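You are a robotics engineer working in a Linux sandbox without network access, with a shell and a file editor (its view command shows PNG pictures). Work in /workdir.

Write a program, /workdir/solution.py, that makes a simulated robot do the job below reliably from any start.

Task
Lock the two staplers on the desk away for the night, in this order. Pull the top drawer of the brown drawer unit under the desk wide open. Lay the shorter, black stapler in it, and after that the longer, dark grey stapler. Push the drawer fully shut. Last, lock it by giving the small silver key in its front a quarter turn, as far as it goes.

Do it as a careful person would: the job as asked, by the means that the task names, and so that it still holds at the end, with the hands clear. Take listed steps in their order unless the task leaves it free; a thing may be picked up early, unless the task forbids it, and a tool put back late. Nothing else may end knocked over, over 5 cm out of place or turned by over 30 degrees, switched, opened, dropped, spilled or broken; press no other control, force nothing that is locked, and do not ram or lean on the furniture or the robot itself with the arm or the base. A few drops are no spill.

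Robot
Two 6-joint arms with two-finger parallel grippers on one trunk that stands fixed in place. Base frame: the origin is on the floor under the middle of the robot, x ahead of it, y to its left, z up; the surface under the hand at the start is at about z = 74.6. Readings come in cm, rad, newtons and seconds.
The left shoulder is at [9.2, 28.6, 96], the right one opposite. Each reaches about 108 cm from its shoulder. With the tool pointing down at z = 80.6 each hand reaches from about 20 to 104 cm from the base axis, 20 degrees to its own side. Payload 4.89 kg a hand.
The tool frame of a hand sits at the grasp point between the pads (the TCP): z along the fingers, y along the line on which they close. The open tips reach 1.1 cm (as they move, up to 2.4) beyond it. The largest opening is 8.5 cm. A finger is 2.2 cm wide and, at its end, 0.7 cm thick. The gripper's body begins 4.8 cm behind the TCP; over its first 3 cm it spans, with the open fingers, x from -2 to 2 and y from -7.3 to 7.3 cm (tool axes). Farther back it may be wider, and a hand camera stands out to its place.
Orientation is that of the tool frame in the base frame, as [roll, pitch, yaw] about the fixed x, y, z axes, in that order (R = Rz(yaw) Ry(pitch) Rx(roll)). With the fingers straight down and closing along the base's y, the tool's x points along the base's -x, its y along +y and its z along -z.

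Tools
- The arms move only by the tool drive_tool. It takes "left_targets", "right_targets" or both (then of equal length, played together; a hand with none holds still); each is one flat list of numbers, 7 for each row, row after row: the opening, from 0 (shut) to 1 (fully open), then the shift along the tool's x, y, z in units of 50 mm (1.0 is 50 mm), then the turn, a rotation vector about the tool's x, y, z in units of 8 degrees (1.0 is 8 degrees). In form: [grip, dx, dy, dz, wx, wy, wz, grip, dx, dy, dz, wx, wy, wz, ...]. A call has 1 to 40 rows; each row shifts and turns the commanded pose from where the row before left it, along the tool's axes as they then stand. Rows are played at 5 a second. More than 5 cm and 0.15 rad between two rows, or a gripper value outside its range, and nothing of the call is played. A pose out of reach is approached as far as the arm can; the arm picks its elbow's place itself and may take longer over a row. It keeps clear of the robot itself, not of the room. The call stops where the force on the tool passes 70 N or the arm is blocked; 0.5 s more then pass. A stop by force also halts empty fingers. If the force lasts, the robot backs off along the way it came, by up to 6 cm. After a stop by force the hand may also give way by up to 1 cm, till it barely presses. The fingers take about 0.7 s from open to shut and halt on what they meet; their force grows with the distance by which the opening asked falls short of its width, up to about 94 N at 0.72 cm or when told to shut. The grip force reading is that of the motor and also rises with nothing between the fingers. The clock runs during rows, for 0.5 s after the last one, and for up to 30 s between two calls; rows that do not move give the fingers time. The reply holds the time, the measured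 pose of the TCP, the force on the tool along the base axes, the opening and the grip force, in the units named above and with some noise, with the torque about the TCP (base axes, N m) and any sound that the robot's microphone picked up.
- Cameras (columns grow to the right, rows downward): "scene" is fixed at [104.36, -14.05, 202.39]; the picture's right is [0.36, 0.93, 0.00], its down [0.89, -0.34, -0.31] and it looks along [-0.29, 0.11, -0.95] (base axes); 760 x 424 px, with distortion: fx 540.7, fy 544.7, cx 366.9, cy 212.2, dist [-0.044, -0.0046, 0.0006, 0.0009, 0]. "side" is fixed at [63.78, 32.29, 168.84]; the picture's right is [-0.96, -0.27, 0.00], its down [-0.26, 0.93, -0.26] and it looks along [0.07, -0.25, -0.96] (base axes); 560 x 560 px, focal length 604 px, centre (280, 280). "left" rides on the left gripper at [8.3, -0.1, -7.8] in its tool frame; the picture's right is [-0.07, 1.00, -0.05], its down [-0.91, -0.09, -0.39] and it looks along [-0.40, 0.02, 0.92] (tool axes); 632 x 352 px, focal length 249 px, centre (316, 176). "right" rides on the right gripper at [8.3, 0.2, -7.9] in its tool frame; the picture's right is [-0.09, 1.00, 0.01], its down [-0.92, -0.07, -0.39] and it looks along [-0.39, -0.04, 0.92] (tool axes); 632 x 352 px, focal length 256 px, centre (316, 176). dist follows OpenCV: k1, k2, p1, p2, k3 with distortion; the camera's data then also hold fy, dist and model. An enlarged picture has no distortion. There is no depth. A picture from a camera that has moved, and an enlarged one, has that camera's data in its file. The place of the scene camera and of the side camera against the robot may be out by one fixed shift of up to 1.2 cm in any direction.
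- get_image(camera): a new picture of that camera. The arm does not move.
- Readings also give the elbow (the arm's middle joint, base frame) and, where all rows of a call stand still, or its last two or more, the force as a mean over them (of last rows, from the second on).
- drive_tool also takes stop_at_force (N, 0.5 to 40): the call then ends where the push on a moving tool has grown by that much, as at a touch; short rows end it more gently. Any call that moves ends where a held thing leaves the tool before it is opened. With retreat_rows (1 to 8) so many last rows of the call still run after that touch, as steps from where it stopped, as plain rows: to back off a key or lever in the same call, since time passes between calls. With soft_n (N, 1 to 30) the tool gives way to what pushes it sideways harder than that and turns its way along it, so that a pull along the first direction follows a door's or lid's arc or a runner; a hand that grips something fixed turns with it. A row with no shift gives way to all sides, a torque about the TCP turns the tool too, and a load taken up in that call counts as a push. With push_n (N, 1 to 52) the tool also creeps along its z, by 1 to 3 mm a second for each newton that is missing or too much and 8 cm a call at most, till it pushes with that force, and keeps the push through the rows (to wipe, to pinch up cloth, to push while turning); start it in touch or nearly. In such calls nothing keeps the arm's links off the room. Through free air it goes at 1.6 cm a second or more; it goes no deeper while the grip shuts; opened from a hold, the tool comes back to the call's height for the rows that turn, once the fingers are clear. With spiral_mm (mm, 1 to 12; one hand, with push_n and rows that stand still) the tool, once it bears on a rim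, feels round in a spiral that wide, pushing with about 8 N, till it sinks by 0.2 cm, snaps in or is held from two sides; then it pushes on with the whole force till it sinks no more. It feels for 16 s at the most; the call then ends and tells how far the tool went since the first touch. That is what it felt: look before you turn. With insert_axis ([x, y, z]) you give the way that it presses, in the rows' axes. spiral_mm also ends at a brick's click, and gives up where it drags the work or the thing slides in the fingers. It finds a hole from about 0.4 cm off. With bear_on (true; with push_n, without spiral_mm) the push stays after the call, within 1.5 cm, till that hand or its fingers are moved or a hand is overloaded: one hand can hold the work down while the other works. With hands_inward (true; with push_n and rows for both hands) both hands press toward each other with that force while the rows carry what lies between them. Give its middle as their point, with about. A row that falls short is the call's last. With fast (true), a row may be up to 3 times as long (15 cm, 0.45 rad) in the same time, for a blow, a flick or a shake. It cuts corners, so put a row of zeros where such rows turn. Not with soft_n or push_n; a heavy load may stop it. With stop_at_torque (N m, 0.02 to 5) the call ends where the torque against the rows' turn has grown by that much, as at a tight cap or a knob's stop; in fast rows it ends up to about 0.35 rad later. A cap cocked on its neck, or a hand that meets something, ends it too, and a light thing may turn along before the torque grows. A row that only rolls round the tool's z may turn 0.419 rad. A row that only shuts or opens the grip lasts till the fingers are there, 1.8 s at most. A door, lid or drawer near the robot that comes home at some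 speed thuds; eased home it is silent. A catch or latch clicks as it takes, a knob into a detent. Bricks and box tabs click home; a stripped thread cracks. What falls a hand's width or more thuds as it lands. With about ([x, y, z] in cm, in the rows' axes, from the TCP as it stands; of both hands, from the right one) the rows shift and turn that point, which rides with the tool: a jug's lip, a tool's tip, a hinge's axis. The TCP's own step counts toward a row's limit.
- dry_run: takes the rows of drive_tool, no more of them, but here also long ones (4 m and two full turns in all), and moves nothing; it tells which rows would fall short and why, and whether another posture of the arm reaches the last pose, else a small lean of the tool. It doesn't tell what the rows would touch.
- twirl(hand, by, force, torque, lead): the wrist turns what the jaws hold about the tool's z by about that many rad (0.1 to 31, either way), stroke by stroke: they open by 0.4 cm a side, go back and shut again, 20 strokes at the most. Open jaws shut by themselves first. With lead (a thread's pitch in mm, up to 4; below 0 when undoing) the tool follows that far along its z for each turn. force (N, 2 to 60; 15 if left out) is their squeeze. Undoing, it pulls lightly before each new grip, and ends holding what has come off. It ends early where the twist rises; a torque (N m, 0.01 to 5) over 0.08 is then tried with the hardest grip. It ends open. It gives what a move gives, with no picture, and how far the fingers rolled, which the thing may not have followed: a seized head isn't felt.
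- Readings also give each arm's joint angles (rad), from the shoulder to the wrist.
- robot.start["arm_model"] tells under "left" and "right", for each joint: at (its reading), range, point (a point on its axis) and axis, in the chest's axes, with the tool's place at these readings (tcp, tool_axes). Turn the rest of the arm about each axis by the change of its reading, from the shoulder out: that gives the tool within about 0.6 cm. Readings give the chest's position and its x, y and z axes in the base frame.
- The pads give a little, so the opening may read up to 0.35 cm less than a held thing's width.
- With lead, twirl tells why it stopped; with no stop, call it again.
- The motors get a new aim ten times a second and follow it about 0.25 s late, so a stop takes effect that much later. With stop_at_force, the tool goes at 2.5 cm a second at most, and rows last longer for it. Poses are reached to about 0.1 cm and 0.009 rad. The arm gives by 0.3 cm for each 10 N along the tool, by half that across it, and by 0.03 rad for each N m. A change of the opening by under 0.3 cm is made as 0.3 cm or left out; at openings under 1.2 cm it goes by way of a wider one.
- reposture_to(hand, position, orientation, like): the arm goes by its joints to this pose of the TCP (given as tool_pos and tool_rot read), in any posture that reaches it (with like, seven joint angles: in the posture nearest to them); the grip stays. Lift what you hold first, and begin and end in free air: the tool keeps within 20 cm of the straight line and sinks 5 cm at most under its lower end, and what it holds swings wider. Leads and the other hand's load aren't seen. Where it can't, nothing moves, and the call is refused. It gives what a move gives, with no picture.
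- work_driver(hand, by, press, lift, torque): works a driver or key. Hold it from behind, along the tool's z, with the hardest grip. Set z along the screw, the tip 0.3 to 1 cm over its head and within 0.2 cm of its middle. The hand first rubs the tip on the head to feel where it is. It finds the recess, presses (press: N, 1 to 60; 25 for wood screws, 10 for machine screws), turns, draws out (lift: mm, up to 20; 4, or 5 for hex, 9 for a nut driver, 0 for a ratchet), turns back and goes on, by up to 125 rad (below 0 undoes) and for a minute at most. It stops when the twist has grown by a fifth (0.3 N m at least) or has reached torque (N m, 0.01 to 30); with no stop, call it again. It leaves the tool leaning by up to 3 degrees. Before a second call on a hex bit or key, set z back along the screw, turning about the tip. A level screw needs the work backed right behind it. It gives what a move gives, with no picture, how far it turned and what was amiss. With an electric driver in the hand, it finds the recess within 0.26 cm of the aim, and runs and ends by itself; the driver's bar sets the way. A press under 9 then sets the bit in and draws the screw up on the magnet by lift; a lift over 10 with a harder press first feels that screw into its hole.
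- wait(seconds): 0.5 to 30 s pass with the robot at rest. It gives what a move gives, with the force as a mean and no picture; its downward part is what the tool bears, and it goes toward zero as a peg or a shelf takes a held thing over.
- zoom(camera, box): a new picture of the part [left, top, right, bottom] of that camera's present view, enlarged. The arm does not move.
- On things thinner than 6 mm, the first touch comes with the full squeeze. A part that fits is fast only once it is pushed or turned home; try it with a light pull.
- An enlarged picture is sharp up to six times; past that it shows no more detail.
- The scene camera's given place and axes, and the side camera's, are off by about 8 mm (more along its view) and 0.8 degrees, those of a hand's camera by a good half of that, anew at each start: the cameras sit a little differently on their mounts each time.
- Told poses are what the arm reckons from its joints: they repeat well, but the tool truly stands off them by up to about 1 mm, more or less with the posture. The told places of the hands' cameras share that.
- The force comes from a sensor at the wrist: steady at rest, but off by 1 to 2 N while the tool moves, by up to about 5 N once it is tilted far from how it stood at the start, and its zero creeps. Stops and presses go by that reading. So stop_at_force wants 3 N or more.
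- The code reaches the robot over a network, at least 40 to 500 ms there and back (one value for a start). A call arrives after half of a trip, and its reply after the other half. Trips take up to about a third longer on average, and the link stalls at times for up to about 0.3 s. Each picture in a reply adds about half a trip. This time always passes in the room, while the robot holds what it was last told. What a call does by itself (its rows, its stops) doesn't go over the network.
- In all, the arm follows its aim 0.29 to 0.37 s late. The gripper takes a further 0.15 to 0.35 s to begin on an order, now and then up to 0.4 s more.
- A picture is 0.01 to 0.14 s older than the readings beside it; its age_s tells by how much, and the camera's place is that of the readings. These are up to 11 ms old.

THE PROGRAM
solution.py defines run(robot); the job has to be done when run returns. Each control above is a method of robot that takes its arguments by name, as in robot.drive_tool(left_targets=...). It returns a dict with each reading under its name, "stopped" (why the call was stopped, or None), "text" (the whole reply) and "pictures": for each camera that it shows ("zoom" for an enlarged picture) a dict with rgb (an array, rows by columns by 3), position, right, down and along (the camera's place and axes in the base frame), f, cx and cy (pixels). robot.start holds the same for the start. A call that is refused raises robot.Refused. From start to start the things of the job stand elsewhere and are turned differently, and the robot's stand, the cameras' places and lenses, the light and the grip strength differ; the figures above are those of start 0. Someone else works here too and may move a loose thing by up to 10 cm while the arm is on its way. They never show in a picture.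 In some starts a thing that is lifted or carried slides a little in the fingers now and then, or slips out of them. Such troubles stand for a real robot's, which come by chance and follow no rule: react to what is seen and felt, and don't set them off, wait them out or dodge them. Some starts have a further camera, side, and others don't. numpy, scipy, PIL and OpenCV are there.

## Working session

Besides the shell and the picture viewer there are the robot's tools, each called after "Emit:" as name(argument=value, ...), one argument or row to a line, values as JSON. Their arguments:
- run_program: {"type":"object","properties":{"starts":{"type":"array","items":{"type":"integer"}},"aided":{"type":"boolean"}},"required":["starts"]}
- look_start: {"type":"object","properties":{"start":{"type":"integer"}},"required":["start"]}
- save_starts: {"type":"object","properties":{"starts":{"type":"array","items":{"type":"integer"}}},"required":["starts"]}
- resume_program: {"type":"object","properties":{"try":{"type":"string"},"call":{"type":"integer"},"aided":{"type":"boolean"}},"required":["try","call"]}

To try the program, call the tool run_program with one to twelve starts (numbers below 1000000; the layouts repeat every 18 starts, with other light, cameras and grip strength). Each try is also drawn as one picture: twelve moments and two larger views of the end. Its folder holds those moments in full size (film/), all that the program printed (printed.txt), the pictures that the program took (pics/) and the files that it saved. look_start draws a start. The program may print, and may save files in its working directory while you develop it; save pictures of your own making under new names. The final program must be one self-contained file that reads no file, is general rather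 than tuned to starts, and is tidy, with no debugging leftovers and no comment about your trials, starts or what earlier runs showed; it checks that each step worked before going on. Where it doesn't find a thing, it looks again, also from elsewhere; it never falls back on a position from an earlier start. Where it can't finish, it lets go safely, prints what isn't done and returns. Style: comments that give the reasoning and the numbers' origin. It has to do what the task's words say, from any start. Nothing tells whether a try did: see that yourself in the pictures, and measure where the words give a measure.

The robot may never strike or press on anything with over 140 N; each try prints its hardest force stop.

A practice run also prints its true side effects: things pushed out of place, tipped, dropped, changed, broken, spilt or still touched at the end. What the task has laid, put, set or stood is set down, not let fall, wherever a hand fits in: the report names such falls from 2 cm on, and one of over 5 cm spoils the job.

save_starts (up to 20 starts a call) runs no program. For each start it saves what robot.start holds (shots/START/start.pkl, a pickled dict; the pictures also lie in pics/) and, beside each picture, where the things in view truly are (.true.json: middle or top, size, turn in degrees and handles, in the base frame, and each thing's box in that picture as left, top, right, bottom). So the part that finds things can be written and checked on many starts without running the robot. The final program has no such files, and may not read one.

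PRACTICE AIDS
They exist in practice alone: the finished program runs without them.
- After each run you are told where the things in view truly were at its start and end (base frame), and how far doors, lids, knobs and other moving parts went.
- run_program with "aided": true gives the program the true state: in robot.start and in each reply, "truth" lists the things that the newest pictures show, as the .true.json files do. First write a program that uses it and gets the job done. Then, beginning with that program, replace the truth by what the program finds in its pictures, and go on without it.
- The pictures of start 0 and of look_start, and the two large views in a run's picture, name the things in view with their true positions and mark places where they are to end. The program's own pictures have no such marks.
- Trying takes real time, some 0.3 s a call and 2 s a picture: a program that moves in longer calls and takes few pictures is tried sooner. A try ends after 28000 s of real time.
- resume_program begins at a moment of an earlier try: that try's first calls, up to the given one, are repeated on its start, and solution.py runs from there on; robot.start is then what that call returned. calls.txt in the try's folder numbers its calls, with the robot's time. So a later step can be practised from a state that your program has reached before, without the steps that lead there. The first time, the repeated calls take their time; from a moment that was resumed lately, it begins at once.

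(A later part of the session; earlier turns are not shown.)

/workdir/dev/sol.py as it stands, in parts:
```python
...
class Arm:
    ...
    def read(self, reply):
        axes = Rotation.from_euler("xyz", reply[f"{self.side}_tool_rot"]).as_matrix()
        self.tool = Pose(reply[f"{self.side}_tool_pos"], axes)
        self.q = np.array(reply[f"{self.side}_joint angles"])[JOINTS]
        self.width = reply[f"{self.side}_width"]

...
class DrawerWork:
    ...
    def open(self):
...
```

Emit:
run_program(
  starts=[8101,8102,8103,8104,8105,8106,8107,8108,8109,8110,8111,8112],
)

```text
start 8101: the program ran to its end; ended at 268 s after 128 calls; force stops 0; side effects: none; picture: runs/016_start8101/film.png
truly, at the start (base frame, cm): top drawer middle [108.6, 7.6, 50.4], slid to 0.0 (shut 0.0, open 35.0); black stapler middle [56.8, -36.0, 77.3], turned -4.0 degrees; grey stapler middle [60.6, -50.0, 77.3], turned -48.0 degrees; drawer key middle [85.8, 9.1, 58.6], turned to 0.0 degrees (shut 0.0, open 90.0); black stapler lever middle [56.8, -35.5, 79.9], turned to -0.0 degrees (shut 0.0, open 12.0); black stapler tray middle [56.9, -34.9, 78.4], slid to 0.02 (shut 0.0, open 8.2); grey stapler lever middle [61.1, -49.5, 80.1], turned to -0.0 degrees (shut 0.0, open 10.0); grey stapler tray middle [61.4, -49.2, 78.4], slid to 0.02 (shut 0.0, open 8.2); grey stapler magazine middle [60.3, -50.2, 78.9], turned to 0.0 degrees (shut 0.0, open 6.0)
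truly, at the end (base frame, cm): top drawer middle [108.6, 7.6, 50.4], slid to 0.0 (shut 0.0, open 35.0); black stapler middle [111.5, 10.9, 49.3], turned 44.0 degrees; grey stapler middle [103.9, 4.1, 49.3], turned 44.0 degrees; drawer key middle [85.7, 9.1, 58.6], turned to 90.0 degrees (shut 0.0, open 90.0); letter scale tare button middle [24.3, -92.9, 77.6], slid to -0.0 (shut 0.0, open 0.2); binder clip middle [17.8, -98.6, 77.3], turned 161.0 degrees; letter scale middle [34.2, -95.3, 76.6], turned -136.0 degrees; pen middle [10.7, -105.4, 76.2], turned -128.0 degrees; delivery note middle [48.3, -81.1, 75.7], its own corners [[45.3, -68.6, 75.7], [35.5, -79.8, 75.7], [51.3, -93.6, 75.8], [61.1, -82.5, 75.7]], 100% lying open; marker pen middle [12.0, -109.7, 76.6], turned -140.0 degrees; crumpled paper ball middle [32.1, -111.3, 77.7], turned -136.0 degrees; lock bar middle [86.4, 5.4, 38.0], slid to 0.47 (shut 0.0, open 0.6); eraser middle [45.3, -108.3, 76.3], turned 59.0 degrees
truly, parts that move: top drawer slides from 0 (shut) to 350 (open) mm: 0 at the start, 0 to 350 on the way, 0 at the end; drawer key turns from 0 (shut) to 90 (open) degrees: 0 at the start, 0 to 90 on the way, 90 at the end; black stapler lever turns from 0 (shut) to 12 (open) degrees: -0 at the start, -0 to -0 on the way, -0 at the end; black stapler tray slides from 0 (shut) to 82 (open) mm: 0.2 at the start, 0 to 0.2 on the way, 0.1 at the end; grey stapler lever turns from 0 (shut) to 10 (open) degrees: -0 at the start, -0 to 0.1 on the way, -0 at the end; grey stapler tray slides from 0 (shut) to 82 (open) mm: 0.2 at the start, 0.2 to 0.2 on the way, 0.2 at the end; grey stapler magazine turns from 0 (shut) to 6 (open) degrees: 0 at the start, 0 to 0 on the way, 0 at the end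; middle drawer slides from 0 (shut) to 350 (open) mm: 0 at the start, 0 to 0 on the way, 0 at the end
The black stapler has slid in the fingers: putting it down to grip it afresh.
The black stapler has slipped out of the fingers: looking for it.
Done: both staplers lie in the top drawer, which is shut and locked.

start 8102: the program ran to its end; ended at 264 s after 119 calls; force stops 0; side effects: none; picture: runs/016_start8102/film.png
truly, at the start (base frame, cm): top drawer middle [106.6, 20.0, 50.3], slid to 0.0 (shut 0.0, open 35.0); black stapler middle [76.1, -5.6, 77.2], turned 33.0 degrees; grey stapler middle [53.0, -28.1, 77.2], turned 29.0 degrees; drawer key middle [83.7, 19.6, 58.5], turned to 0.0 degrees (shut 0.0, open 90.0); black stapler lever middle [75.8, -5.3, 79.8], turned to -0.0 degrees (shut 0.0, open 12.0); black stapler magazine middle [76.2, -5.9, 78.8], turned to 0.0 degrees (shut 0.0, open 8.0); black stapler tray middle [75.4, -4.7, 78.3], slid to 0.02 (shut 0.0, open 8.2); grey stapler lever middle [52.6, -27.4, 80.0], turned to -0.0 degrees (shut 0.0, open 10.0); grey stapler tray middle [52.4, -27.1, 78.3], slid to 0.02 (shut 0.0, open 8.2); invoice bottom sheet middle [79.2, -44.3, 75.6], its own corners [[75.3, -32.1, 75.6], [66.4, -43.9, 75.6], [83.2, -56.6, 75.6], [92.1, -44.7, 75.6]], 100% lying open; invoice top sheet middle [79.7, -44.2, 75.7], its own corners [[76.1, -31.9, 75.7], [66.9, -43.5, 75.7], [83.4, -56.6, 75.7], [92.6, -45.0, 75.7]], 100% lying open
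truly, at the end (base frame, cm): top drawer middle [106.6, 20.0, 50.3], slid to 0.0 (shut 0.0, open 35.0); black stapler middle [107.3, 20.8, 49.3], turned -65.0 degrees; drawer key middle [83.7, 19.5, 58.5], turned to 90.0 degrees (shut 0.0, open 90.0); letter scale tare button middle [31.0, -87.2, 77.5], slid to -0.0 (shut 0.0, open 0.2); binder clip middle [25.0, -93.4, 76.4], turned -111.0 degrees; letter scale middle [41.1, -88.8, 76.5], turned -131.0 degrees; pen middle [18.4, -100.8, 76.1], turned -123.0 degrees; delivery note middle [53.9, -73.5, 75.6], its own corners [[49.9, -61.3, 75.6], [41.1, -73.2, 75.6], [58.0, -85.7, 75.7], [66.8, -73.8, 75.6]], 100% lying open; marker pen middle [20.1, -105.0, 76.5], turned -135.0 degrees; crumpled paper ball middle [40.3, -104.8, 77.6], turned -131.0 degrees; lock bar middle [84.7, 15.9, 37.9], slid to 0.47 (shut 0.0, open 0.6); eraser middle [53.1, -100.8, 76.2], turned -116.0 degrees
truly, parts that move: top drawer slides from 0 (shut) to 350 (open) mm: 0 at the start, 0 to 350 on the way, 0 at the end; drawer key turns from 0 (shut) to 90 (open) degrees: 0 at the start, 0 to 90 on the way, 90 at the end; black stapler lever turns from 0 (shut) to 12 (open) degrees: -0 at the start, -0 to -0 on the way, -0 at the end; black stapler magazine turns from 0 (shut) to 8 (open) degrees: 0 at the start, 0 to 0 on the way, 0 at the end; black stapler tray slides from 0 (shut) to 82 (open) mm: 0.2 at the start, 0 to 0.2 on the way, 0.1 at the end; grey stapler lever turns from 0 (shut) to 10 (open) degrees: -0 at the start, -0 to 2.5 on the way, -0 at the end; grey stapler tray slides from 0 (shut) to 82 (open) mm: 0.2 at the start, 0.1 to 0.2 on the way, 0.2 at the end; middle drawer slides from 0 (shut) to 350 (open) mm: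 -0 at the start, -0 to -0 on the way, -0 at the end
The black stapler has slipped out of the fingers: looking for it.
The grey stapler has slipped out of the fingers: looking for it.
Done: both staplers lie in the top drawer, which is shut and locked.

start 8103: the program ran to its end; ended at 288 s after 121 calls; force stops 0; side effects: none; picture: runs/016_start8103/film.png
truly, at the start (base frame, cm): top drawer middle [105.5, 11.2, 50.2], slid to 0.0 (shut 0.0, open 35.0); black stapler middle [51.8, -30.9, 77.1], turned 103.0 degrees; grey stapler middle [44.3, -52.8, 77.1], turned -36.0 degrees; drawer key middle [82.7, 11.8, 58.4], turned to 0.0 degrees (shut 0.0, open 90.0); black stapler release button middle [57.6, -29.5, 77.0], slid to -0.0 (shut 0.0, open 0.3); black stapler lever middle [51.3, -31.0, 79.7], turned to -0.0 degrees (shut 0.0, open 12.0); black stapler magazine middle [52.1, -30.8, 78.7], turned to 0.0 degrees (shut 0.0, open 8.0); black stapler tray middle [50.7, -31.2, 78.2], slid to 0.02 (shut 0.0, open 8.2); invoice bottom sheet middle [75.2, -51.8, 75.5], its own corners [[71.9, -39.4, 75.5], [62.4, -50.8, 75.5], [78.6, -64.2, 75.5], [88.0, -52.8, 75.5]], 100% lying open; invoice top sheet middle [75.7, -51.7, 75.5], its own corners [[72.7, -39.3, 75.5], [62.9, -50.4, 75.5], [78.8, -64.2, 75.5], [88.5, -53.1, 75.5]], 100% lying open; grey stapler lever middle [44.7, -52.1, 79.9], turned to -0.0 degrees (shut 0.0, open 10.0); grey stapler tray middle [44.9, -51.8, 78.2], slid to 0.02 (shut 0.0, open 8.2)
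truly, at the end (base frame, cm): top drawer middle [105.5, 11.2, 50.2], slid to 0.01 (shut 0.0, open 35.0); black stapler middle [108.1, 14.7, 49.1], turned 46.0 degrees; grey stapler middle [101.3, 7.3, 49.1], turned 49.0 degrees; drawer key middle [82.6, 11.8, 58.3], turned to 90.0 degrees (shut 0.0, open 90.0); letter scale tare button middle [25.0, -92.5, 77.4], slid to -0.0 (shut 0.0, open 0.2); binder clip middle [18.9, -98.3, 76.4], turned -114.0 degrees; letter scale middle [35.0, -94.5, 76.4], turned -134.0 degrees; pen middle [11.9, -105.5, 76.0], turned -126.0 degrees; delivery note middle [48.6, -79.8, 75.5], its own corners [[45.1, -67.4, 75.5], [35.8, -78.9, 75.5], [52.1, -92.1, 75.5], [61.4, -80.6, 75.5]], 100% lying open; marker pen middle [13.4, -109.7, 76.4], turned -138.0 degrees; crumpled paper ball middle [33.5, -110.5, 77.4], turned -134.0 degrees; lock bar middle [83.4, 8.1, 37.8], slid to 0.47 (shut 0.0, open 0.6); eraser middle [46.6, -107.0, 76.1], turned -119.0 degrees; grey stapler lever middle [100.8, 7.8, 51.9], turned to -0.0 degrees (shut 0.0, open 10.0)
truly, parts that move: top drawer slides from 0 (shut) to 350 (open) mm: 0 at the start, 0 to 350 on the way, 0.1 at the end; drawer key turns from 0 (shut) to 90 (open) degrees: 0 at the start, 0 to 90 on the way, 90 at the end; black stapler release button slides from 0 (shut) to 3 (open) mm: -0 at the start, -0 to -0 on the way, -0 at the end; black stapler lever turns from 0 (shut) to 12 (open) degrees: -0 at the start, -0 to -0 on the way, -0 at the end; black stapler magazine turns from 0 (shut) to 8 (open) degrees: 0 at the start, 0 to 0 on the way, 0 at the end; black stapler tray slides from 0 (shut) to 82 (open) mm: 0.2 at the start, 0.2 to 0.2 on the way, 0.2 at the end; grey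 stapler lever turns from 0 (shut) to 10 (open) degrees: -0 at the start, -0 to -0 on the way, -0 at the end; grey stapler tray slides from 0 (shut) to 82 (open) mm: 0.2 at the start, 0.1 to 0.2 on the way, 0.1 at the end
The grey stapler has slipped out of the fingers: looking for it.
Done: both staplers lie in the top drawer, which is shut and locked.

start 8104: the program ran to its end; ended at 211 s after 100 calls; force stops 0; side effects: none; picture: runs/016_start8104/film.png
truly, at the start (base frame, cm): top drawer middle [76.1, 81.9, 50.4], slid to 0.0 (shut 0.0, open 35.0); black stapler middle [78.5, 33.9, 77.3], turned 81.0 degrees; grey stapler middle [67.3, 21.2, 77.3], turned -151.0 degrees; drawer key middle [57.9, 68.1, 58.6], turned to 0.0 degrees (shut 0.0, open 90.0); grey stapler lever middle [67.7, 20.6, 80.1], turned to -0.0 degrees (shut 0.0, open 10.0); grey stapler release button middle [63.9, 27.3, 77.3], slid to -0.0 (shut 0.0, open 0.3); black stapler lever middle [78.0, 34.0, 79.9], turned to -0.0 degrees (shut 0.0, open 12.0); black stapler tray middle [77.3, 34.1, 78.4], slid to 0.02 (shut 0.0, open 8.2)
truly, at the end (base frame, cm): top drawer middle [76.1, 81.9, 50.4], slid to 0.0 (shut 0.0, open 35.0); black stapler middle [76.8, 87.1, 49.3], turned 82.0 degrees; grey stapler middle [74.8, 81.4, 49.7], turned 24.0 degrees; drawer key middle [57.9, 68.1, 58.6], turned to 90.0 degrees (shut 0.0, open 90.0); grey stapler lever middle [74.2, 78.6, 49.7], turned to -0.0 degrees (shut 0.0, open 10.0); grey stapler magazine middle [73.8, 80.2, 49.7], turned to 0.0 degrees (shut 0.0, open 6.0); grey stapler tray middle [75.3, 80.0, 49.7], slid to 0.0 (shut 0.0, open 8.2); letter scale tare button middle [78.4, -49.2,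 77.6], slid to -0.0 (shut 0.0, open 0.2); binder clip middle [77.2, -57.7, 76.6], turned -75.0 degrees; black stapler lever middle [76.4, 87.1, 51.9], turned to -0.0 degrees (shut 0.0, open 12.0); black stapler tray middle [75.7, 87.2, 50.4], slid to 0.0 (shut 0.0, open 8.2)
truly, parts that move: top drawer slides from 0 (shut) to 350 (open) mm: 0 at the start, 0 to 350 on the way, 0 at the end; drawer key turns from 0 (shut) to 90 (open) degrees: 0 at the start, 0 to 90 on the way, 90 at the end; grey stapler lever turns from 0 (shut) to 10 (open) degrees: -0 at the start, -0 to -0 on the way, -0 at the end; grey stapler release button slides from 0 (shut) to 3 (open) mm: -0 at the start, -0 to -0 on the way, -0 at the end; black stapler lever turns from 0 (shut) to 12 (open) degrees: -0 at the start, -0 to -0 on the way, -0 at the end; black stapler tray slides from 0 (shut) to 82 (open) mm: 0.2 at the start, 0 to 0.2 on the way, 0 at the end; black stapler magazine turns from 0 (shut) to 8 (open) degrees: 0 at the start, 0 to 0 on the way, 0 at the end; middle drawer slides from 0 (shut) to 350 (open) mm: 0 at the start, 0 to 0 on the way, 0 at the end
The grey stapler has slipped out of the fingers: looking for it.
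Done: both staplers lie in the top drawer, which is shut and locked.

start 8105: the program ran to its end; ended at 306 s after 143 calls; force stops 0; side effects: none; picture: runs/016_start8105/film.png
truly, at the start (base frame, cm): top drawer middle [110.5, 5.3, 48.9], slid to 0.0 (shut 0.0, open 35.0); black stapler middle [58.8, -28.1, 75.8], turned 13.0 degrees; grey stapler middle [65.6, -40.0, 75.8], turned 90.0 degrees; drawer key middle [87.8, 7.6, 57.1], turned to 0.0 degrees (shut 0.0, open 90.0); black stapler lever middle [58.7, -27.7, 78.4], turned to -0.0 degrees (shut 0.0, open 12.0); black stapler tray middle [58.6, -27.0, 76.9], slid to 0.02 (shut 0.0, open 8.2); grey stapler lever middle [64.8, -40.0, 78.6], turned to -0.0 degrees (shut 0.0, open 10.0); grey stapler magazine middle [65.9, -40.0, 77.4], turned to 0.0 degrees (shut 0.0, open 6.0); grey stapler tray middle [64.4, -40.0, 76.9], slid to 0.02 (shut 0.0, open 8.2)
truly, at the end (base frame, cm): top drawer middle [110.5, 5.3, 48.9], slid to 0.0 (shut 0.0, open 35.0); black stapler middle [113.4, 8.5, 47.8], turned 42.0 degrees; grey stapler middle [106.4, 1.4, 47.8], turned 41.0 degrees; drawer key middle [87.7, 7.5, 57.1], turned to 90.0 degrees (shut 0.0, open 90.0); letter scale tare button middle [23.1, -92.5, 76.1], slid to -0.0 (shut 0.0, open 0.2); binder clip middle [16.5, -97.9, 75.0], turned -118.0 degrees; letter scale middle [33.0, -95.2, 75.1], turned -138.0 degrees; pen middle [9.1, -104.6, 74.7], turned -130.0 degrees; delivery note middle [47.5, -81.5, 74.2], its own corners [[44.9, -68.9, 74.2], [34.8, -79.7, 74.2], [50.1, -94.0, 74.2], [60.2, -83.2, 74.2]], 100% lying open; marker pen middle [10.3, -108.9, 75.1], turned -142.0 degrees; crumpled paper ball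 middle [30.3, -111.0, 76.1], turned -138.0 degrees; eraser middle [43.6, -108.5, 75.3], turned -123.0 degrees; grey stapler lever middle [105.9, 2.0, 50.6], turned to -0.0 degrees (shut 0.0, open 10.0)
truly, parts that move: top drawer slides from 0 (shut) to 350 (open) mm: 0 at the start, 0 to 350 on the way, 0 at the end; drawer key turns from 0 (shut) to 90 (open) degrees: 0 at the start, 0 to 90 on the way, 90 at the end; black stapler lever turns from 0 (shut) to 12 (open) degrees: -0 at the start, -0 to -0 on the way, -0 at the end; black stapler tray slides from 0 (shut) to 82 (open) mm: 0.2 at the start, 0 to 0.2 on the way, 0 at the end; grey stapler lever turns from 0 (shut) to 10 (open) degrees: -0 at the start, -0 to 0.9 on the way, -0 at the end; grey stapler magazine turns from 0 (shut) to 6 (open) degrees: 0 at the start, 0 to 0 on the way, 0 at the end; grey stapler tray slides from 0 (shut) to 82 (open) mm: 0.2 at the start, 0.1 to 0.2 on the way, 0.1 at the end; middle drawer slides from 0 (shut) to 350 (open) mm: 0 at the start, 0 to 0 on the way, 0 at the end
The black stapler has slipped out of the fingers: looking for it.
The grey stapler has slipped out of the fingers: looking for it.
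Done: both staplers lie in the top drawer, which is shut and locked.

start 8106: the program ran to its end; ended at 244 s after 109 calls; force stops 0; side effects: none; picture: runs/016_start8106/film.png
truly, at the start (base frame, cm): top drawer middle [118.1, 6.9, 49.1], slid to 0.0 (shut 0.0, open 35.0); black stapler middle [90.5, -13.1, 76.0], turned -89.0 degrees; grey stapler middle [59.1, -34.9, 76.0], turned 121.0 degrees; drawer key middle [95.3, 8.5, 57.3], turned to 0.0 degrees (shut 0.0, open 90.0); grey stapler lever middle [58.4, -35.3, 78.8], turned to -0.0 degrees (shut 0.0, open 10.0); black stapler release button middle [84.5, -13.2, 75.9], slid to -0.0 (shut 0.0, open 0.3); black stapler magazine middle [90.2, -13.1, 77.6], turned to 0.0 degrees (shut 0.0, open 8.0); black stapler lever middle [91.0, -13.1, 78.6], turned to -0.0 degrees (shut 0.0, open 12.0); black stapler tray middle [91.7, -13.1, 77.1], slid to 0.02 (shut 0.0, open 8.2)
truly, at the end (base frame, cm): top drawer middle [118.1, 6.9, 49.1], slid to 0.0 (shut 0.0, open 35.0); black stapler middle [123.3, 8.0, 48.0], turned -136.0 degrees; grey stapler middle [115.7, 1.5, 48.0], turned -136.0 degrees; drawer key middle [95.3, 8.5, 57.3], turned to 90.0 degrees (shut 0.0, open 90.0); letter scale tare button middle [33.6, -93.4, 76.3], slid to -0.0 (shut 0.0, open 0.2); binder clip middle [27.1, -99.0, 75.2], turned -116.0 degrees; letter scale middle [43.5, -95.8, 75.3], turned -136.0 degrees; pen middle [19.9, -105.9, 74.9], turned -128.0 degrees; marker pen middle [21.2, -110.2, 75.3], turned -140.0 degrees; delivery note middle [57.6, -81.7, 74.4], its own corners [[54.6, -69.2, 74.4], [44.8, -80.3, 74.4], [60.6, -94.2, 74.4], [70.4, -83.1, 74.4]], 100% lying open
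truly, parts that move: top drawer slides from 0 (shut) to 350 (open) mm: 0 at the start, 0 to 350 on the way, 0 at the end; drawer key turns from 0 (shut) to 90 (open) degrees: 0 at the start, 0 to 90 on the way, 90 at the end; grey stapler lever turns from 0 (shut) to 10 (open) degrees: -0 at the start, -0 to -0 on the way, -0 at the end; black stapler release button slides from 0 (shut) to 3 (open) mm: -0 at the start, -0 to -0 on the way, -0 at the end; black stapler magazine turns from 0 (shut) to 8 (open) degrees: 0 at the start, 0 to 0 on the way, 0 at the end; black stapler lever turns from 0 (shut) to 12 (open) degrees: -0 at the start, -0 to -0 on the way, -0 at the end; black stapler tray slides from 0 (shut) to 82 (open) mm: 0.2 at the start, 0.2 to 0.2 on the way, 0.2 at the end; letter scale tare button slides from 0 (shut) to 2 (open) mm: -0 at the start, -0 to -0 on the way, -0 at the end
Done: both staplers lie in the top drawer, which is shut and locked.

start 8107: the program ran to its end; ended at 283 s after 114 calls; force stops 0; side effects: none; picture: runs/016_start8107/film.png
truly, at the start (base frame, cm): top drawer middle [113.0, -3.2, 48.7], slid to 0.0 (shut 0.0, open 35.0); black stapler middle [77.4, -34.2, 75.6], turned -144.0 degrees; grey stapler middle [54.4, -41.1, 75.6], turned -149.0 degrees; drawer key middle [90.4, 0.4, 57.0], turned to 0.0 degrees (shut 0.0, open 90.0); grey stapler release button middle [50.9, -35.0, 75.6], slid to -0.0 (shut 0.0, open 0.3); grey stapler lever middle [54.8, -41.7, 78.4], turned to -0.0 degrees (shut 0.0, open 10.0); black stapler release button middle [73.9, -29.4, 75.6], slid to -0.0 (shut 0.0, open 0.3); black stapler lever middle [77.6, -34.6, 78.2], turned to -0.0 degrees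 (shut 0.0, open 12.0)
truly, at the end (base frame, cm): top drawer middle [113.0, -3.2, 48.7], slid to 0.0 (shut 0.0, open 35.0); black stapler middle [116.3, -0.3, 47.6], turned 39.0 degrees; grey stapler middle [107.8, -5.8, 47.6], turned -142.0 degrees; drawer key middle [90.3, 0.3, 56.9], turned to 90.0 degrees (shut 0.0, open 90.0); letter scale tare button middle [20.1, -95.8, 75.9], slid to -0.0 (shut 0.0, open 0.2); binder clip middle [13.2, -100.8, 74.8], turned -121.0 degrees; letter scale middle [29.8, -99.1, 74.9], turned -141.0 degrees; pen middle [5.4, -107.1, 74.6], turned -133.0 degrees; delivery note middle [45.1, -86.2, 74.1], its own corners [[43.2, -73.5, 74.1], [32.5, -83.7, 74.1], [47.0, -98.9, 74.1], [57.7, -88.7, 74.1]], 100% lying open; marker pen middle [6.4, -111.5, 74.9], turned -145.0 degrees; grey stapler release button middle [103.6, -0.2, 47.6], slid to -0.0 (shut 0.0, open 0.3); crumpled paper ball middle [26.3, -114.8, 76.0], turned -141.0 degrees; grey stapler lever middle [108.3, -6.4, 50.4], turned to -0.0 degrees (shut 0.0, open 10.0)
truly, parts that move: top drawer slides from 0 (shut) to 350 (open) mm: 0 at the start, 0 to 350 on the way, 0 at the end; drawer key turns from 0 (shut) to 90 (open) degrees: 0 at the start, 0 to 90 on the way, 90 at the end; grey stapler release button slides from 0 (shut) to 3 (open) mm: -0 at the start, -0 to -0 on the way, -0 at the end; grey stapler lever turns from 0 (shut) to 10 (open) degrees: -0 at the start, -0 to -0 on the way, -0 at the end; black stapler release button slides from 0 (shut) to 3 (open) mm: -0 at the start, -0 to -0 on the way, -0 at the end; black stapler lever turns from 0 (shut) to 12 (open) degrees: -0 at the start, -0 to -0 on the way, -0 at the end; middle drawer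 slides from 0 (shut) to 350 (open) mm: 0 at the start, 0 to 0 on the way, 0 at the end; black stapler tray slides from 0 (shut) to 82 (open) mm: 0.2 at the start, 0.2 to 0.2 on the way, 0.2 at the end
Done: both staplers lie in the top drawer, which is shut and locked.

start 8108: the program ran to its end; ended at 205 s after 103 calls; force stops 0; side effects: none; picture: runs/016_start8108/film.png
truly, at the start (base frame, cm): top drawer middle [108.9, 21.9, 49.2], slid to 0.0 (shut 0.0, open 35.0); black stapler middle [77.3, -14.6, 76.2], turned 38.0 degrees; grey stapler middle [61.4, -27.6, 76.2], turned 13.0 degrees; drawer key middle [86.1, 21.3, 57.5], turned to 0.0 degrees (shut 0.0, open 90.0); grey stapler lever middle [61.2, -26.8, 78.9], turned to -0.0 degrees (shut 0.0, open 10.0); grey stapler tray middle [61.1, -26.5, 77.2], slid to 0.02 (shut 0.0, open 8.2); black stapler lever middle [77.0, -14.3, 78.7], turned to -0.0 degrees (shut 0.0, open 12.0); black stapler tray middle [76.6, -13.7, 77.2], slid to 0.02 (shut 0.0, open 8.2); black stapler magazine middle [77.4, -14.9, 77.7], turned to 0.0 degrees (shut 0.0, open 8.0)
truly, at the end (base frame, cm): top drawer middle [108.9, 21.9, 49.2], slid to 0.0 (shut 0.0, open 35.0); black stapler middle [111.5, 25.6, 48.2], turned 49.0 degrees; grey stapler middle [105.0, 18.1, 48.2], turned 50.0 degrees; drawer key middle [86.0, 21.3, 57.4], turned to 90.0 degrees (shut 0.0, open 90.0); letter scale tare button middle [33.9, -85.8, 76.5], slid to -0.0 (shut 0.0, open 0.2); binder clip middle [28.1, -91.8, 76.2], turned -29.0 degrees; letter scale middle [44.0, -87.3, 75.5], turned -131.0 degrees; pen middle [21.5, -99.5, 75.1], turned -123.0 degrees; delivery note middle [56.8, -71.9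, 74.6], its own corners [[52.7, -59.7, 74.6], [44.0, -71.7, 74.6], [60.9, -84.1, 74.6], [69.7, -72.1, 74.6]], 100% lying open; marker pen middle [23.2, -103.6, 75.5], turned -135.0 degrees; crumpled paper ball middle [43.4, -103.4, 76.5], turned -131.0 degrees; grey stapler lever middle [104.4, 18.6, 50.9], turned to -0.0 degrees (shut 0.0, open 10.0)
truly, parts that move: top drawer slides from 0 (shut) to 350 (open) mm: 0 at the start, 0 to 350 on the way, 0 at the end; drawer key turns from 0 (shut) to 90 (open) degrees: 0 at the start, 0 to 90 on the way, 90 at the end; grey stapler lever turns from 0 (shut) to 10 (open) degrees: -0 at the start, -0 to -0 on the way, -0 at the end; grey stapler tray slides from 0 (shut) to 82 (open) mm: 0.2 at the start, 0 to 0.2 on the way, 0 at the end; black stapler lever turns from 0 (shut) to 12 (open) degrees: -0 at the start, -0 to -0 on the way, -0 at the end; black stapler tray slides from 0 (shut) to 82 (open) mm: 0.2 at the start, 0.2 to 0.2 on the way, 0.2 at the end; black stapler magazine turns from 0 (shut) to 8 (open) degrees: 0 at the start, 0 to 0 on the way, 0 at the end; middle drawer slides from 0 (shut) to 350 (open) mm: 0 at the start, 0 to 0 on the way, 0 at the end
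The grey stapler has slipped out of the fingers: looking for it.
Done: both staplers lie in the top drawer, which is shut and locked.

start 8109: the program ran to its end; ended at 223 s after 97 calls; force stops 0; side effects: none; picture: runs/016_start8109/film.png
truly, at the start (base frame, cm): top drawer middle [76.3, 80.5, 49.9], slid to 0.0 (shut 0.0, open 35.0); black stapler middle [73.1, 50.2, 76.8], turned -9.0 degrees; grey stapler middle [63.4, 13.2, 76.8], turned -142.0 degrees; drawer key middle [58.7, 65.9, 58.1], turned to 0.0 degrees (shut 0.0, open 90.0); grey stapler lever middle [63.9, 12.6, 79.6], turned to -0.0 degrees (shut 0.0, open 10.0); grey stapler release button middle [59.1, 18.7, 76.8], slid to -0.0 (shut 0.0, open 0.3); black stapler lever middle [73.2, 50.6, 79.4], turned to -0.0 degrees (shut 0.0, open 12.0); black stapler magazine middle [73.0, 49.9, 78.4], turned to 0.0 degrees (shut 0.0, open 8.0); black stapler tray middle [73.3, 51.3, 77.9], slid to 0.02 (shut 0.0, open 8.2)
truly, at the end (base frame, cm): top drawer middle [76.3, 80.5, 49.9], slid to 0.0 (shut 0.0, open 35.0); black stapler middle [76.0, 85.0, 48.8], turned 87.0 degrees; drawer key middle [58.7, 65.8, 58.1], turned to 90.0 degrees (shut 0.0, open 90.0); lock bar middle [61.7, 63.6, 37.5], slid to 0.47 (shut 0.0, open 0.6); black stapler lever middle [75.5, 85.0, 51.4], turned to -0.0 degrees (shut 0.0, open 12.0); middle drawer middle [76.3, 80.5, 34.9], slid to 0.0 (shut 0.0, open 35.0)
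truly, parts that move: top drawer slides from 0 (shut) to 350 (open) mm: 0 at the start, 0 to 350 on the way, 0 at the end; drawer key turns from 0 (shut) to 90 (open) degrees: 0 at the start, 0 to 90 on the way, 90 at the end; grey stapler lever turns from 0 (shut) to 10 (open) degrees: -0 at the start, -0 to 0.2 on the way, -0 at the end; grey stapler release button slides from 0 (shut) to 3 (open) mm: -0 at the start, -0 to -0 on the way, -0 at the end; black stapler lever turns from 0 (shut) to 12 (open) degrees: -0 at the start, -0 to -0 on the way, -0 at the end; black stapler magazine turns from 0 (shut) to 8 (open) degrees: 0 at the start, 0 to 0 on the way, 0 at the end; black stapler tray slides from 0 (shut) to 82 (open) mm: 0.2 at the start, 0.2 to 0.2 on the way, 0.2 at the end; middle drawer slides from 0 (shut) to 350 (open) mm: 0 at the start, 0 to 0 on the way, 0 at the end
Done: both staplers lie in the top drawer, which is shut and locked.

start 8110: the program ran to its end; ended at 217 s after 95 calls; force stops 0; side effects: none; picture: runs/016_start8110/film.png
truly, at the start (base frame, cm): top drawer middle [102.8, 20.9, 49.0], slid to 0.0 (shut 0.0, open 35.0); black stapler middle [50.4, -35.7, 75.9], turned -136.0 degrees; grey stapler middle [63.2, -29.3, 75.9], turned 105.0 degrees; drawer key middle [80.0, 19.4, 57.2], turned to 0.0 degrees (shut 0.0, open 90.0); grey stapler lever middle [62.5, -29.5, 78.7], turned to -0.0 degrees (shut 0.0, open 10.0); grey stapler magazine middle [63.5, -29.2, 77.5], turned to 0.0 degrees (shut 0.0, open 6.0); grey stapler tray middle [62.1, -29.6, 77.0], slid to 0.02 (shut 0.0, open 8.2); black stapler release button middle [46.2, -31.4, 75.8], slid to -0.0 (shut 0.0, open 0.3);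 black stapler lever middle [50.7, -36.0, 78.5], turned to -0.0 degrees (shut 0.0, open 12.0); black stapler magazine middle [50.1, -35.5, 77.5], turned to 0.0 degrees (shut 0.0, open 8.0)
truly, at the end (base frame, cm): top drawer middle [102.8, 20.9, 49.0], slid to 0.0 (shut 0.0, open 35.0); black stapler middle [105.2, 24.6, 47.9], turned -129.0 degrees; grey stapler middle [99.1, 16.7, 47.9], turned 51.0 degrees; drawer key middle [80.0, 19.3, 57.1], turned to 90.0 degrees (shut 0.0, open 90.0); letter scale tare button middle [32.6, -89.9, 76.2], slid to -0.0 (shut 0.0, open 0.2); binder clip middle [26.9, -96.3, 75.1], turned -109.0 degrees; letter scale middle [42.7, -91.0, 75.2], turned -129.0 degrees; pen middle [20.7, -104.1, 74.8], turned -121.0 degrees; delivery note middle [54.8, -75.0, 74.3], its own corners [[50.2, -63.1, 74.3], [42.0, -75.4, 74.3], [59.5, -87.0, 74.3], [67.7, -74.7, 74.3]], 100% lying open; marker pen middle [22.6, -108.2, 75.2], turned -133.0 degrees; crumpled paper ball middle [42.7, -107.0, 76.2], turned -129.0 degrees; lock bar middle [81.2, 15.8, 36.6], slid to 0.47 (shut 0.0, open 0.6); grey stapler lever middle [98.5, 17.1, 50.7], turned to -0.0 degrees (shut 0.0, open 10.0); grey stapler tray middle [98.2, 17.4, 49.0], slid to 0.02 (shut 0.0, open 8.2)
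truly, parts that move: top drawer slides from 0 (shut) to 350 (open) mm: 0 at the start, 0 to 350 on the way, 0 at the end; drawer key turns from 0 (shut) to 90 (open) degrees: 0 at the start, 0 to 90 on the way, 90 at the end; grey stapler lever turns from 0 (shut) to 10 (open) degrees: -0 at the start, -0 to -0 on the way, -0 at the end; grey stapler magazine turns from 0 (shut) to 6 (open) degrees: 0 at the start, 0 to 0 on the way, 0 at the end; grey stapler tray slides from 0 (shut) to 82 (open) mm: 0.2 at the start, 0.2 to 0.2 on the way, 0.2 at the end; black stapler release button slides from 0 (shut) to 3 (open) mm: -0 at the start, -0 to -0 on the way, -0 at the end; black stapler lever turns from 0 (shut) to 12 (open) degrees: -0 at the start, -0 to 0.1 on the way, -0 at the end; black stapler magazine turns from 0 (shut) to 8 (open) degrees: 0 at the start, 0 to 0.1 on the way, 0 at the end
Done: both staplers lie in the top drawer, which is shut and locked.

start 8111: the program ran to its end; ended at 267 s after 138 calls; force stops 0; side effects: none; picture: runs/016_start8111/film.png
truly, at the start (base frame, cm): top drawer middle [105.4, 6.8, 48.9], slid to 0.0 (shut 0.0, open 35.0); black stapler middle [84.1, -44.7, 75.9], turned 163.0 degrees; grey stapler middle [49.2, -48.2, 75.9], turned -24.0 degrees; drawer key middle [82.6, 8.0, 57.2], turned to 0.0 degrees (shut 0.0, open 90.0); grey stapler lever middle [49.6, -47.5, 78.7], turned to -0.0 degrees (shut 0.0, open 10.0); grey stapler tray middle [49.7, -47.2, 77.0], slid to 0.02 (shut 0.0, open 8.2); grey stapler magazine middle [49.1, -48.5, 77.4], turned to 0.0 degrees (shut 0.0, open 6.0)
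truly, at the end (base frame, cm): top drawer middle [105.4, 6.8, 48.9], slid to 0.02 (shut 0.0, open 35.0); black stapler middle [104.5, 6.0, 47.9], turned -87.0 degrees; drawer key middle [82.5, 8.0, 57.1], turned to 90.0 degrees (shut 0.0, open 90.0); letter scale tare button middle [22.4, -94.8, 76.2], slid to -0.0 (shut 0.0, open 0.2); binder clip middle [16.0, -100.5, 75.1], turned -116.0 degrees; letter scale middle [32.3, -97.1, 75.2], turned -136.0 degrees; pen middle [8.9, -107.5, 74.8], turned -128.0 degrees; delivery note middle [46.3, -82.7, 74.3], its own corners [[43.1, -70.3, 74.3], [33.5, -81.5, 74.3], [49.4, -95.2, 74.3], [59.1, -83.9, 74.3]], 100% lying open; marker pen middle [10.3, -111.7, 75.2], turned -140.0 degrees; crumpled paper ball middle [30.4, -113.0, 76.2], turned -136.0 degrees; lock bar middle [83.3, 4.3, 36.6], slid to 0.47 (shut 0.0, open 0.6)
truly, parts that move: top drawer slides from 0 (shut) to 350 (open) mm: 0 at the start, 0 to 349.9 on the way, 0.2 at the end; drawer key turns from 0 (shut) to 90 (open) degrees: 0 at the start, 0 to 90 on the way, 90 at the end; grey stapler lever turns from 0 (shut) to 10 (open) degrees: -0 at the start, -0 to 6.5 on the way, -0 at the end; grey stapler tray slides from 0 (shut) to 82 (open) mm: 0.2 at the start, 0.2 to 0.2 on the way, 0.2 at the end; grey stapler magazine turns from 0 (shut) to 6 (open) degrees: 0 at the start, 0 to 0 on the way, 0 at the end; middle drawer slides from 0 (shut) to 350 (open) mm: 0 at the start, 0 to 0 on the way, 0 at the end; black stapler lever turns from 0 (shut) to 12 (open) degrees: -0 at the start, -0 to -0 on the way, -0 at the end; black stapler tray slides from 0 (shut) to 82 (open) mm: 0.2 at the start, 0 to 0.2 on the way, -0 at the end
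The black stapler has slipped out of the fingers: looking for it.
The grey stapler has slid in the fingers: putting it down to grip it afresh.
Done: both staplers lie in the top drawer, which is shut and locked.

start 8112: the program ran to its end; ended at 284 s after 115 calls; force stops 0; side effects: none; picture: runs/016_start8112/film.png
truly, at the start (base frame, cm): top drawer middle [111.8, 15.7, 49.8], slid to 0.0 (shut 0.0, open 35.0); black stapler middle [95.2, -12.4, 76.8], turned 35.0 degrees; grey stapler middle [53.9, -43.8, 76.8], turned 11.0 degrees; drawer key middle [89.0, 15.1, 58.1], turned to 0.0 degrees (shut 0.0, open 90.0); black stapler lever middle [94.9, -12.1, 79.3], turned to -0.0 degrees (shut 0.0, open 12.0); black stapler tray middle [94.6, -11.5, 77.8], slid to 0.02 (shut 0.0, open 8.2); black stapler magazine middle [95.4, -12.7, 78.3], turned to 0.0 degrees (shut 0.0, open 8.0); grey stapler lever middle [53.7, -43.1, 79.5], turned to -0.0 degrees (shut 0.0, open 10.0); grey stapler tray middle [53.7, -42.7, 77.8], slid to 0.02 (shut 0.0, open 8.2)
truly, at the end (base frame, cm): top drawer middle [111.8, 15.7, 49.8], slid to 0.0 (shut 0.0, open 35.0); grey stapler middle [108.0, 11.6, 48.8], turned 50.0 degrees; drawer key middle [88.9, 15.0, 58.0], turned to 90.0 degrees (shut 0.0, open 90.0); letter scale tare button middle [37.2, -92.3, 77.1], slid to -0.0 (shut 0.0, open 0.2); binder clip middle [31.3, -98.4, 76.0], turned -111.0 degrees; letter scale middle [47.3, -93.7, 76.1], turned -131.0 degrees; marker pen middle [26.5, -110.1, 76.1], turned -135.0 degrees; delivery note middle [60.0, -78.3, 75.2], its own corners [[55.9, -66.1, 75.2], [47.2, -78.1, 75.2], [64.2, -90.4, 75.2], [72.9, -78.5, 75.2]], 100%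 lying open; lock bar middle [90.0, 11.4, 37.4], slid to 0.47 (shut 0.0, open 0.6); grey stapler lever middle [107.4, 12.1, 51.5], turned to -0.0 degrees (shut 0.0, open 10.0); grey stapler tray middle [107.1, 12.4, 49.8], slid to 0.02 (shut 0.0, open 8.2)
truly, parts that move: top drawer slides from 0 (shut) to 350 (open) mm: 0 at the start, 0 to 350 on the way, 0 at the end; drawer key turns from 0 (shut) to 90 (open) degrees: 0 at the start, 0 to 90 on the way, 90 at the end; black stapler lever turns from 0 (shut) to 12 (open) degrees: -0 at the start, -0 to -0 on the way, -0 at the end; black stapler tray slides from 0 (shut) to 82 (open) mm: 0.2 at the start, 0.2 to 0.2 on the way, 0.2 at the end; black stapler magazine turns from 0 (shut) to 8 (open) degrees: 0 at the start, 0 to 0 on the way, 0 at the end; grey stapler lever turns from 0 (shut) to 10 (open) degrees: -0 at the start, -0 to -0 on the way, -0 at the end; grey stapler tray slides from 0 (shut) to 82 (open) mm: 0.2 at the start, 0.2 to 0.2 on the way, 0.2 at the end; middle drawer slides from 0 (shut) to 350 (open) mm: 0 at the start, 0 to 0 on the way, 0 at the end
Done: both staplers lie in the top drawer, which is shut and locked.
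```

```bash
cd /workdir; python3 - <<'E'
from PIL import Image, ImageDraw
import glob,os
items=[]
for d in sorted(glob.glob('runs/01[456]_start*/pics')):
    ps=sorted(os.path.basename(p) for p in glob.glob(d+'/*.png'))
    z=[p for p in ps if 'zoom' in p]
    t=open(d+'/../printed.txt').read()
    print(d,len(z),'slips',t.count('slipped'),'slides',t.count('has slid'))
    if '016_' in d:
        items+= [f'{d}/{p}' for p in z[:-3]]
W,H=632,352
S=Image.new('RGB',(W*2,H*((len(items)+1)//2)))
for i,f in enumerate(items):
    im=Image.open(f).convert('RGB'); im.thumbnail((W,H)); im=im.point(lambda v:int(255*(v/255)**0.75))
    ImageDraw.Draw(im).text((4,4),f,fill=(255,255,0))
    S.paste(im,((i%2)*W,(i//2)*H))
S.save('dev/final_check_sheet4.png'); print(len(items))
E
```

```text
runs/014_start7002/pics 3 slips 0 slides 0
runs/014_start7003/pics 3 slips 0 slides 0
runs/014_start7004/pics 3 slips 1 slides 0
runs/014_start7005/pics 3 slips 0 slides 0
runs/014_start7006/pics 3 slips 0 slides 0
runs/014_start7007/pics 3 slips 0 slides 0
runs/014_start7008/pics 3 slips 0 slides 0
runs/014_start7009/pics 3 slips 0 slides 0
runs/014_start7010/pics 3 slips 0 slides 0
runs/015_start7011/pics 3 slips 0 slides 0
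runs/015_start7012/pics 3 slips 0 slides 0
runs/015_start7013/pics 3 slips 0 slides 0
runs/015_start7014/pics 3 slips 0 slides 0
runs/015_start7015/pics 4 slips 1 slides 0
runs/015_start7016/pics 3 slips 2 slides 1
runs/015_start7017/pics 4 slips 2 slides 1
runs/015_start7018/pics 3 slips 0 slides 0
runs/015_start7019/pics 3 slips 1 slides 0
runs/016_start8101/pics 3 slips 1 slides 1
runs/016_start8102/pics 4 slips 2 slides 0
runs/016_start8103/pics 4 slips 1 slides 0
runs/016_start8104/pics 4 slips 1 slides 0
runs/016_start8105/pics 3 slips 2 slides 0
runs/016_start8106/pics 3 slips 0 slides 0
runs/016_start8107/pics 3 slips 0 slides 0
runs/016_start8108/pics 4 slips 1 slides 0
runs/016_start8109/pics 3 slips 0 slides 0
runs/016_start8110/pics 3 slips 0 slides 0
runs/016_start8111/pics 4 slips 1 slides 1
runs/016_start8112/pics 3 slips 0 slides 0
5
```

View /workdir/dev/final_check_sheet4.png

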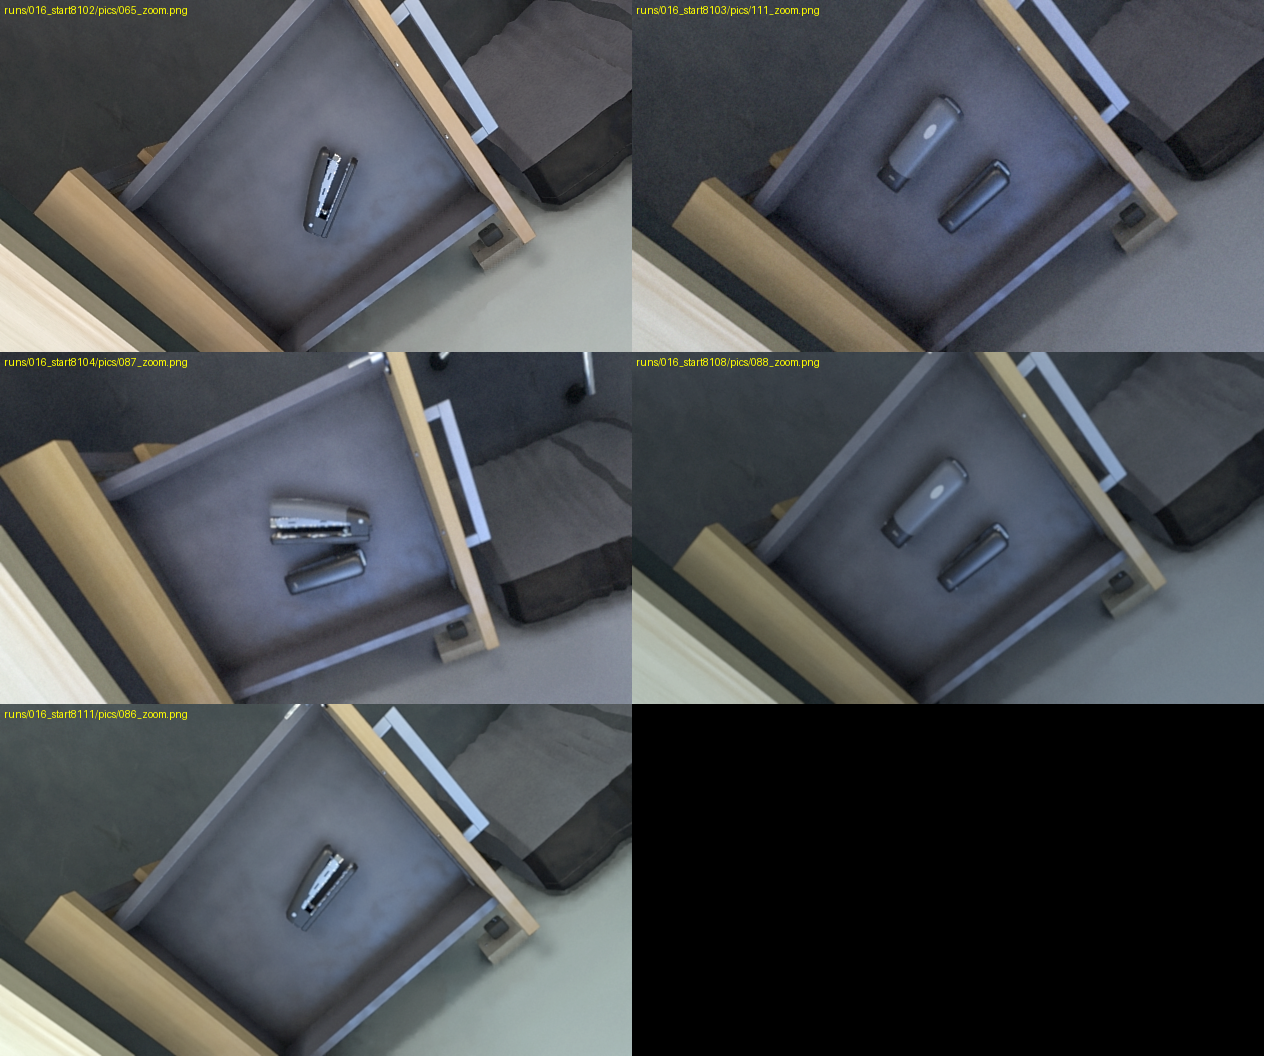

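```bash
cd /workdir; cmp solution.py runs/016_start8112/solution.py && echo same
python3 - <<'E'
for s,(a,b) in ((8111,(55,116)),(8103,(72,95)),(8108,(52,76)),(8102,(34,96)),(8104,(52,72))):
    L=[l.split() for l in open(f'runs/016_start{s}/calls.txt')]
    print('==',s)
    print('; '.join(f"{L[i][0]} {L[i][3][:5]} {float(L[i][1])-float(L[i-1][1]):.1f}" for i in range(a,b)), '| t', L[a][1], L[b-1][1])
from PIL import Image, ImageDraw
import glob
W,H=400,250
S=Image.new('RGB',(W*4,H*4))
for r,s in enumerate((8102,8109,8111,8112)):
    fs=sorted(glob.glob(f'runs/016_start{s}/film/*.png'))[6:10]
    for c,f in enumerate(fs):
        im=Image.open(f).convert('RGB').resize((W,H)).point(lambda v:int(255*(v/255)**0.6))
        ImageDraw.Draw(im).text((4,2),f[9:],fill=(255,255,0))
        S.paste(im,(c*W,r*H))
S.save('dev/final_check_sheet5.png')
E
ls runs/016_start8111/pics | grep png | tr '\n' ' '
```

```text
same
== 8111
56 drive 1.0; 57 drive 2.5; 58 drive 3.2; 59 drive 4.0; 60 drive 2.0; 61 drive 1.4; 62 drive 2.3; 63 get_i 0.0; 64 get_i 0.2; 65 get_i 0.2; 66 get_i 0.1; 67 drive 1.9; 68 drive 2.0; 69 get_i 0.1; 70 zoom 0.1; 71 drive 1.7; 72 drive 4.8; 73 get_i 0.1; 74 drive 3.4; 75 get_i 0.1; 76 drive 3.1; 77 get_i 0.1; 78 drive 2.0; 79 drive 0.8; 80 drive 2.2; 81 drive 3.3; 82 drive 1.3; 83 drive 1.4; 84 drive 1.2; 85 drive 1.3; 86 drive 1.2; 87 drive 5.9; 88 drive 5.4; 89 get_i 0.0; 90 drive 4.3; 91 get_i 0.1; 92 drive 3.1; 93 get_i 0.1; 94 drive 1.9; 95 drive 0.9; 96 drive 2.4; 97 drive 3.3; 98 drive 3.8; 99 drive 3.3; 100 drive 3.8; 101 drive 2.8; 102 drive 1.6; 103 drive 1.2; 104 drive 3.7; 105 drive 1.4; 106 drive 2.9; 107 drive 4.1; 108 get_i 0.0; 109 drive 1.1; 110 get_i 0.0; 111 drive 2.8; 112 drive 2.2; 113 drive 13.6; 114 drive 3.8; 115 drive 1.6; 116 drive 1.6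 | t 98.1 228.8
== 8103
73 drive 2.4; 74 drive 1.3; 75 drive 2.8; 76 drive 3.6; 77 drive 4.1; 78 drive 3.5; 79 drive 1.8; 80 drive 3.4; 81 get_i 0.5; 82 get_i 0.7; 83 get_i 0.6; 84 get_i 0.8; 85 drive 2.9; 86 drive 2.5; 87 get_i 0.3; 88 zoom 0.6; 89 drive 2.2; 90 drive 2.5; 91 drive 4.4; 92 get_i 0.5; 93 drive 1.7; 94 get_i 0.4; 95 drive 3.3 | t 172.6 217.0
== 8108
53 drive 2.0; 54 drive 1.0; 55 drive 2.4; 56 drive 3.3; 57 drive 3.3; 58 drive 3.6; 59 drive 3.3; 60 drive 0.4; 61 drive 1.4; 62 drive 3.3; 63 get_i 0.1; 64 get_i 0.1; 65 get_i 0.2; 66 get_i 0.2; 67 drive 1.6; 68 drive 2.1; 69 get_i 0.1; 70 zoom 0.1; 71 drive 1.5; 72 drive 2.8; 73 drive 2.8; 74 get_i 0.1; 75 drive 1.1; 76 get_i 0.1 | t 101.1 136.0
== 8102
35 drive 3.8; 36 get_i 0.4; 37 drive 2.5; 38 drive 1.4; 39 drive 2.0; 40 drive 3.5; 41 drive 4.2; 42 drive 2.0; 43 drive 1.9; 44 drive 2.2; 45 get_i 0.3; 46 get_i 0.8; 47 get_i 0.7; 48 get_i 0.7; 49 drive 2.7; 50 drive 2.4; 51 get_i 0.4; 52 zoom 0.6; 53 drive 5.9; 54 get_i 0.4; 55 drive 3.7; 56 get_i 0.4; 57 drive 3.9; 58 get_i 0.4; 59 drive 2.6; 60 drive 1.3; 61 drive 2.9; 62 drive 1.8; 63 drive 1.4; 64 get_i 0.4; 65 get_i 0.6; 66 get_i 0.7; 67 get_i 0.7; 68 drive 2.1; 69 drive 1.1; 70 get_i 0.4; 71 drive 3.7; 72 get_i 0.4; 73 drive 3.9; 74 get_i 0.4; 75 drive 2.2; 76 drive 1.2; 77 drive 1.8; 78 drive 3.6; 79 drive 3.7; 80 drive 4.2; 81 drive 3.6; 82 drive 4.0; 83 drive 1.7; 84 drive 1.8; 85 drive 1.7; 86 drive 3.8; 87 drive 1.8; 88 drive 4.3; 89 drive 7.3; 90 get_i 0.5; 91 drive 1.8; 92 get_i 0.4; 93 drive 3.4; 94 drive 2.4; 95 drive 14.0; 96 drive 2.1 | t 72.8 211.9
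== 8104
53 drive 2.2; 54 drive 1.3; 55 drive 2.7; 56 drive 3.4; 57 drive 3.5; 58 drive 3.8; 59 drive 1.6; 60 drive 1.6; 61 drive 2.1; 62 get_i 0.1; 63 get_i 0.4; 64 get_i 0.3; 65 get_i 0.3; 66 drive 1.9; 67 drive 2.6; 68 get_i 0.2; 69 zoom 0.2; 70 drive 2.0; 71 drive 4.0; 72 get_i 0.2 | t 109.2 141.4
000_left.png 000_right.png 000_scene.png 000_side.png 001_scene.png 002_right.png 003_left.png 004_side.png 005_left.png 006_scene.png 007_right.png 008_left.png 009_side.png 013_left.png 017_left.png 019_left.png 030_left.png 038_scene.png 039_side.png 040_right.png 042_right.png 045_right.png 060_scene.png 061_side.png 062_left.png 064_left.png 067_left.png 079_scene.png 080_right.png 081_left.png 082_side.png 085_left.png 086_zoom.png 090_right.png 093_right.png 095_right.png 110_left.png 113_left.png 115_left.png 133_left.png 135_left.png 144_left.png 152_left.png 153_zoom.png 155_left.png 156_zoom.png 158_left.png 159_zoom.png 
```

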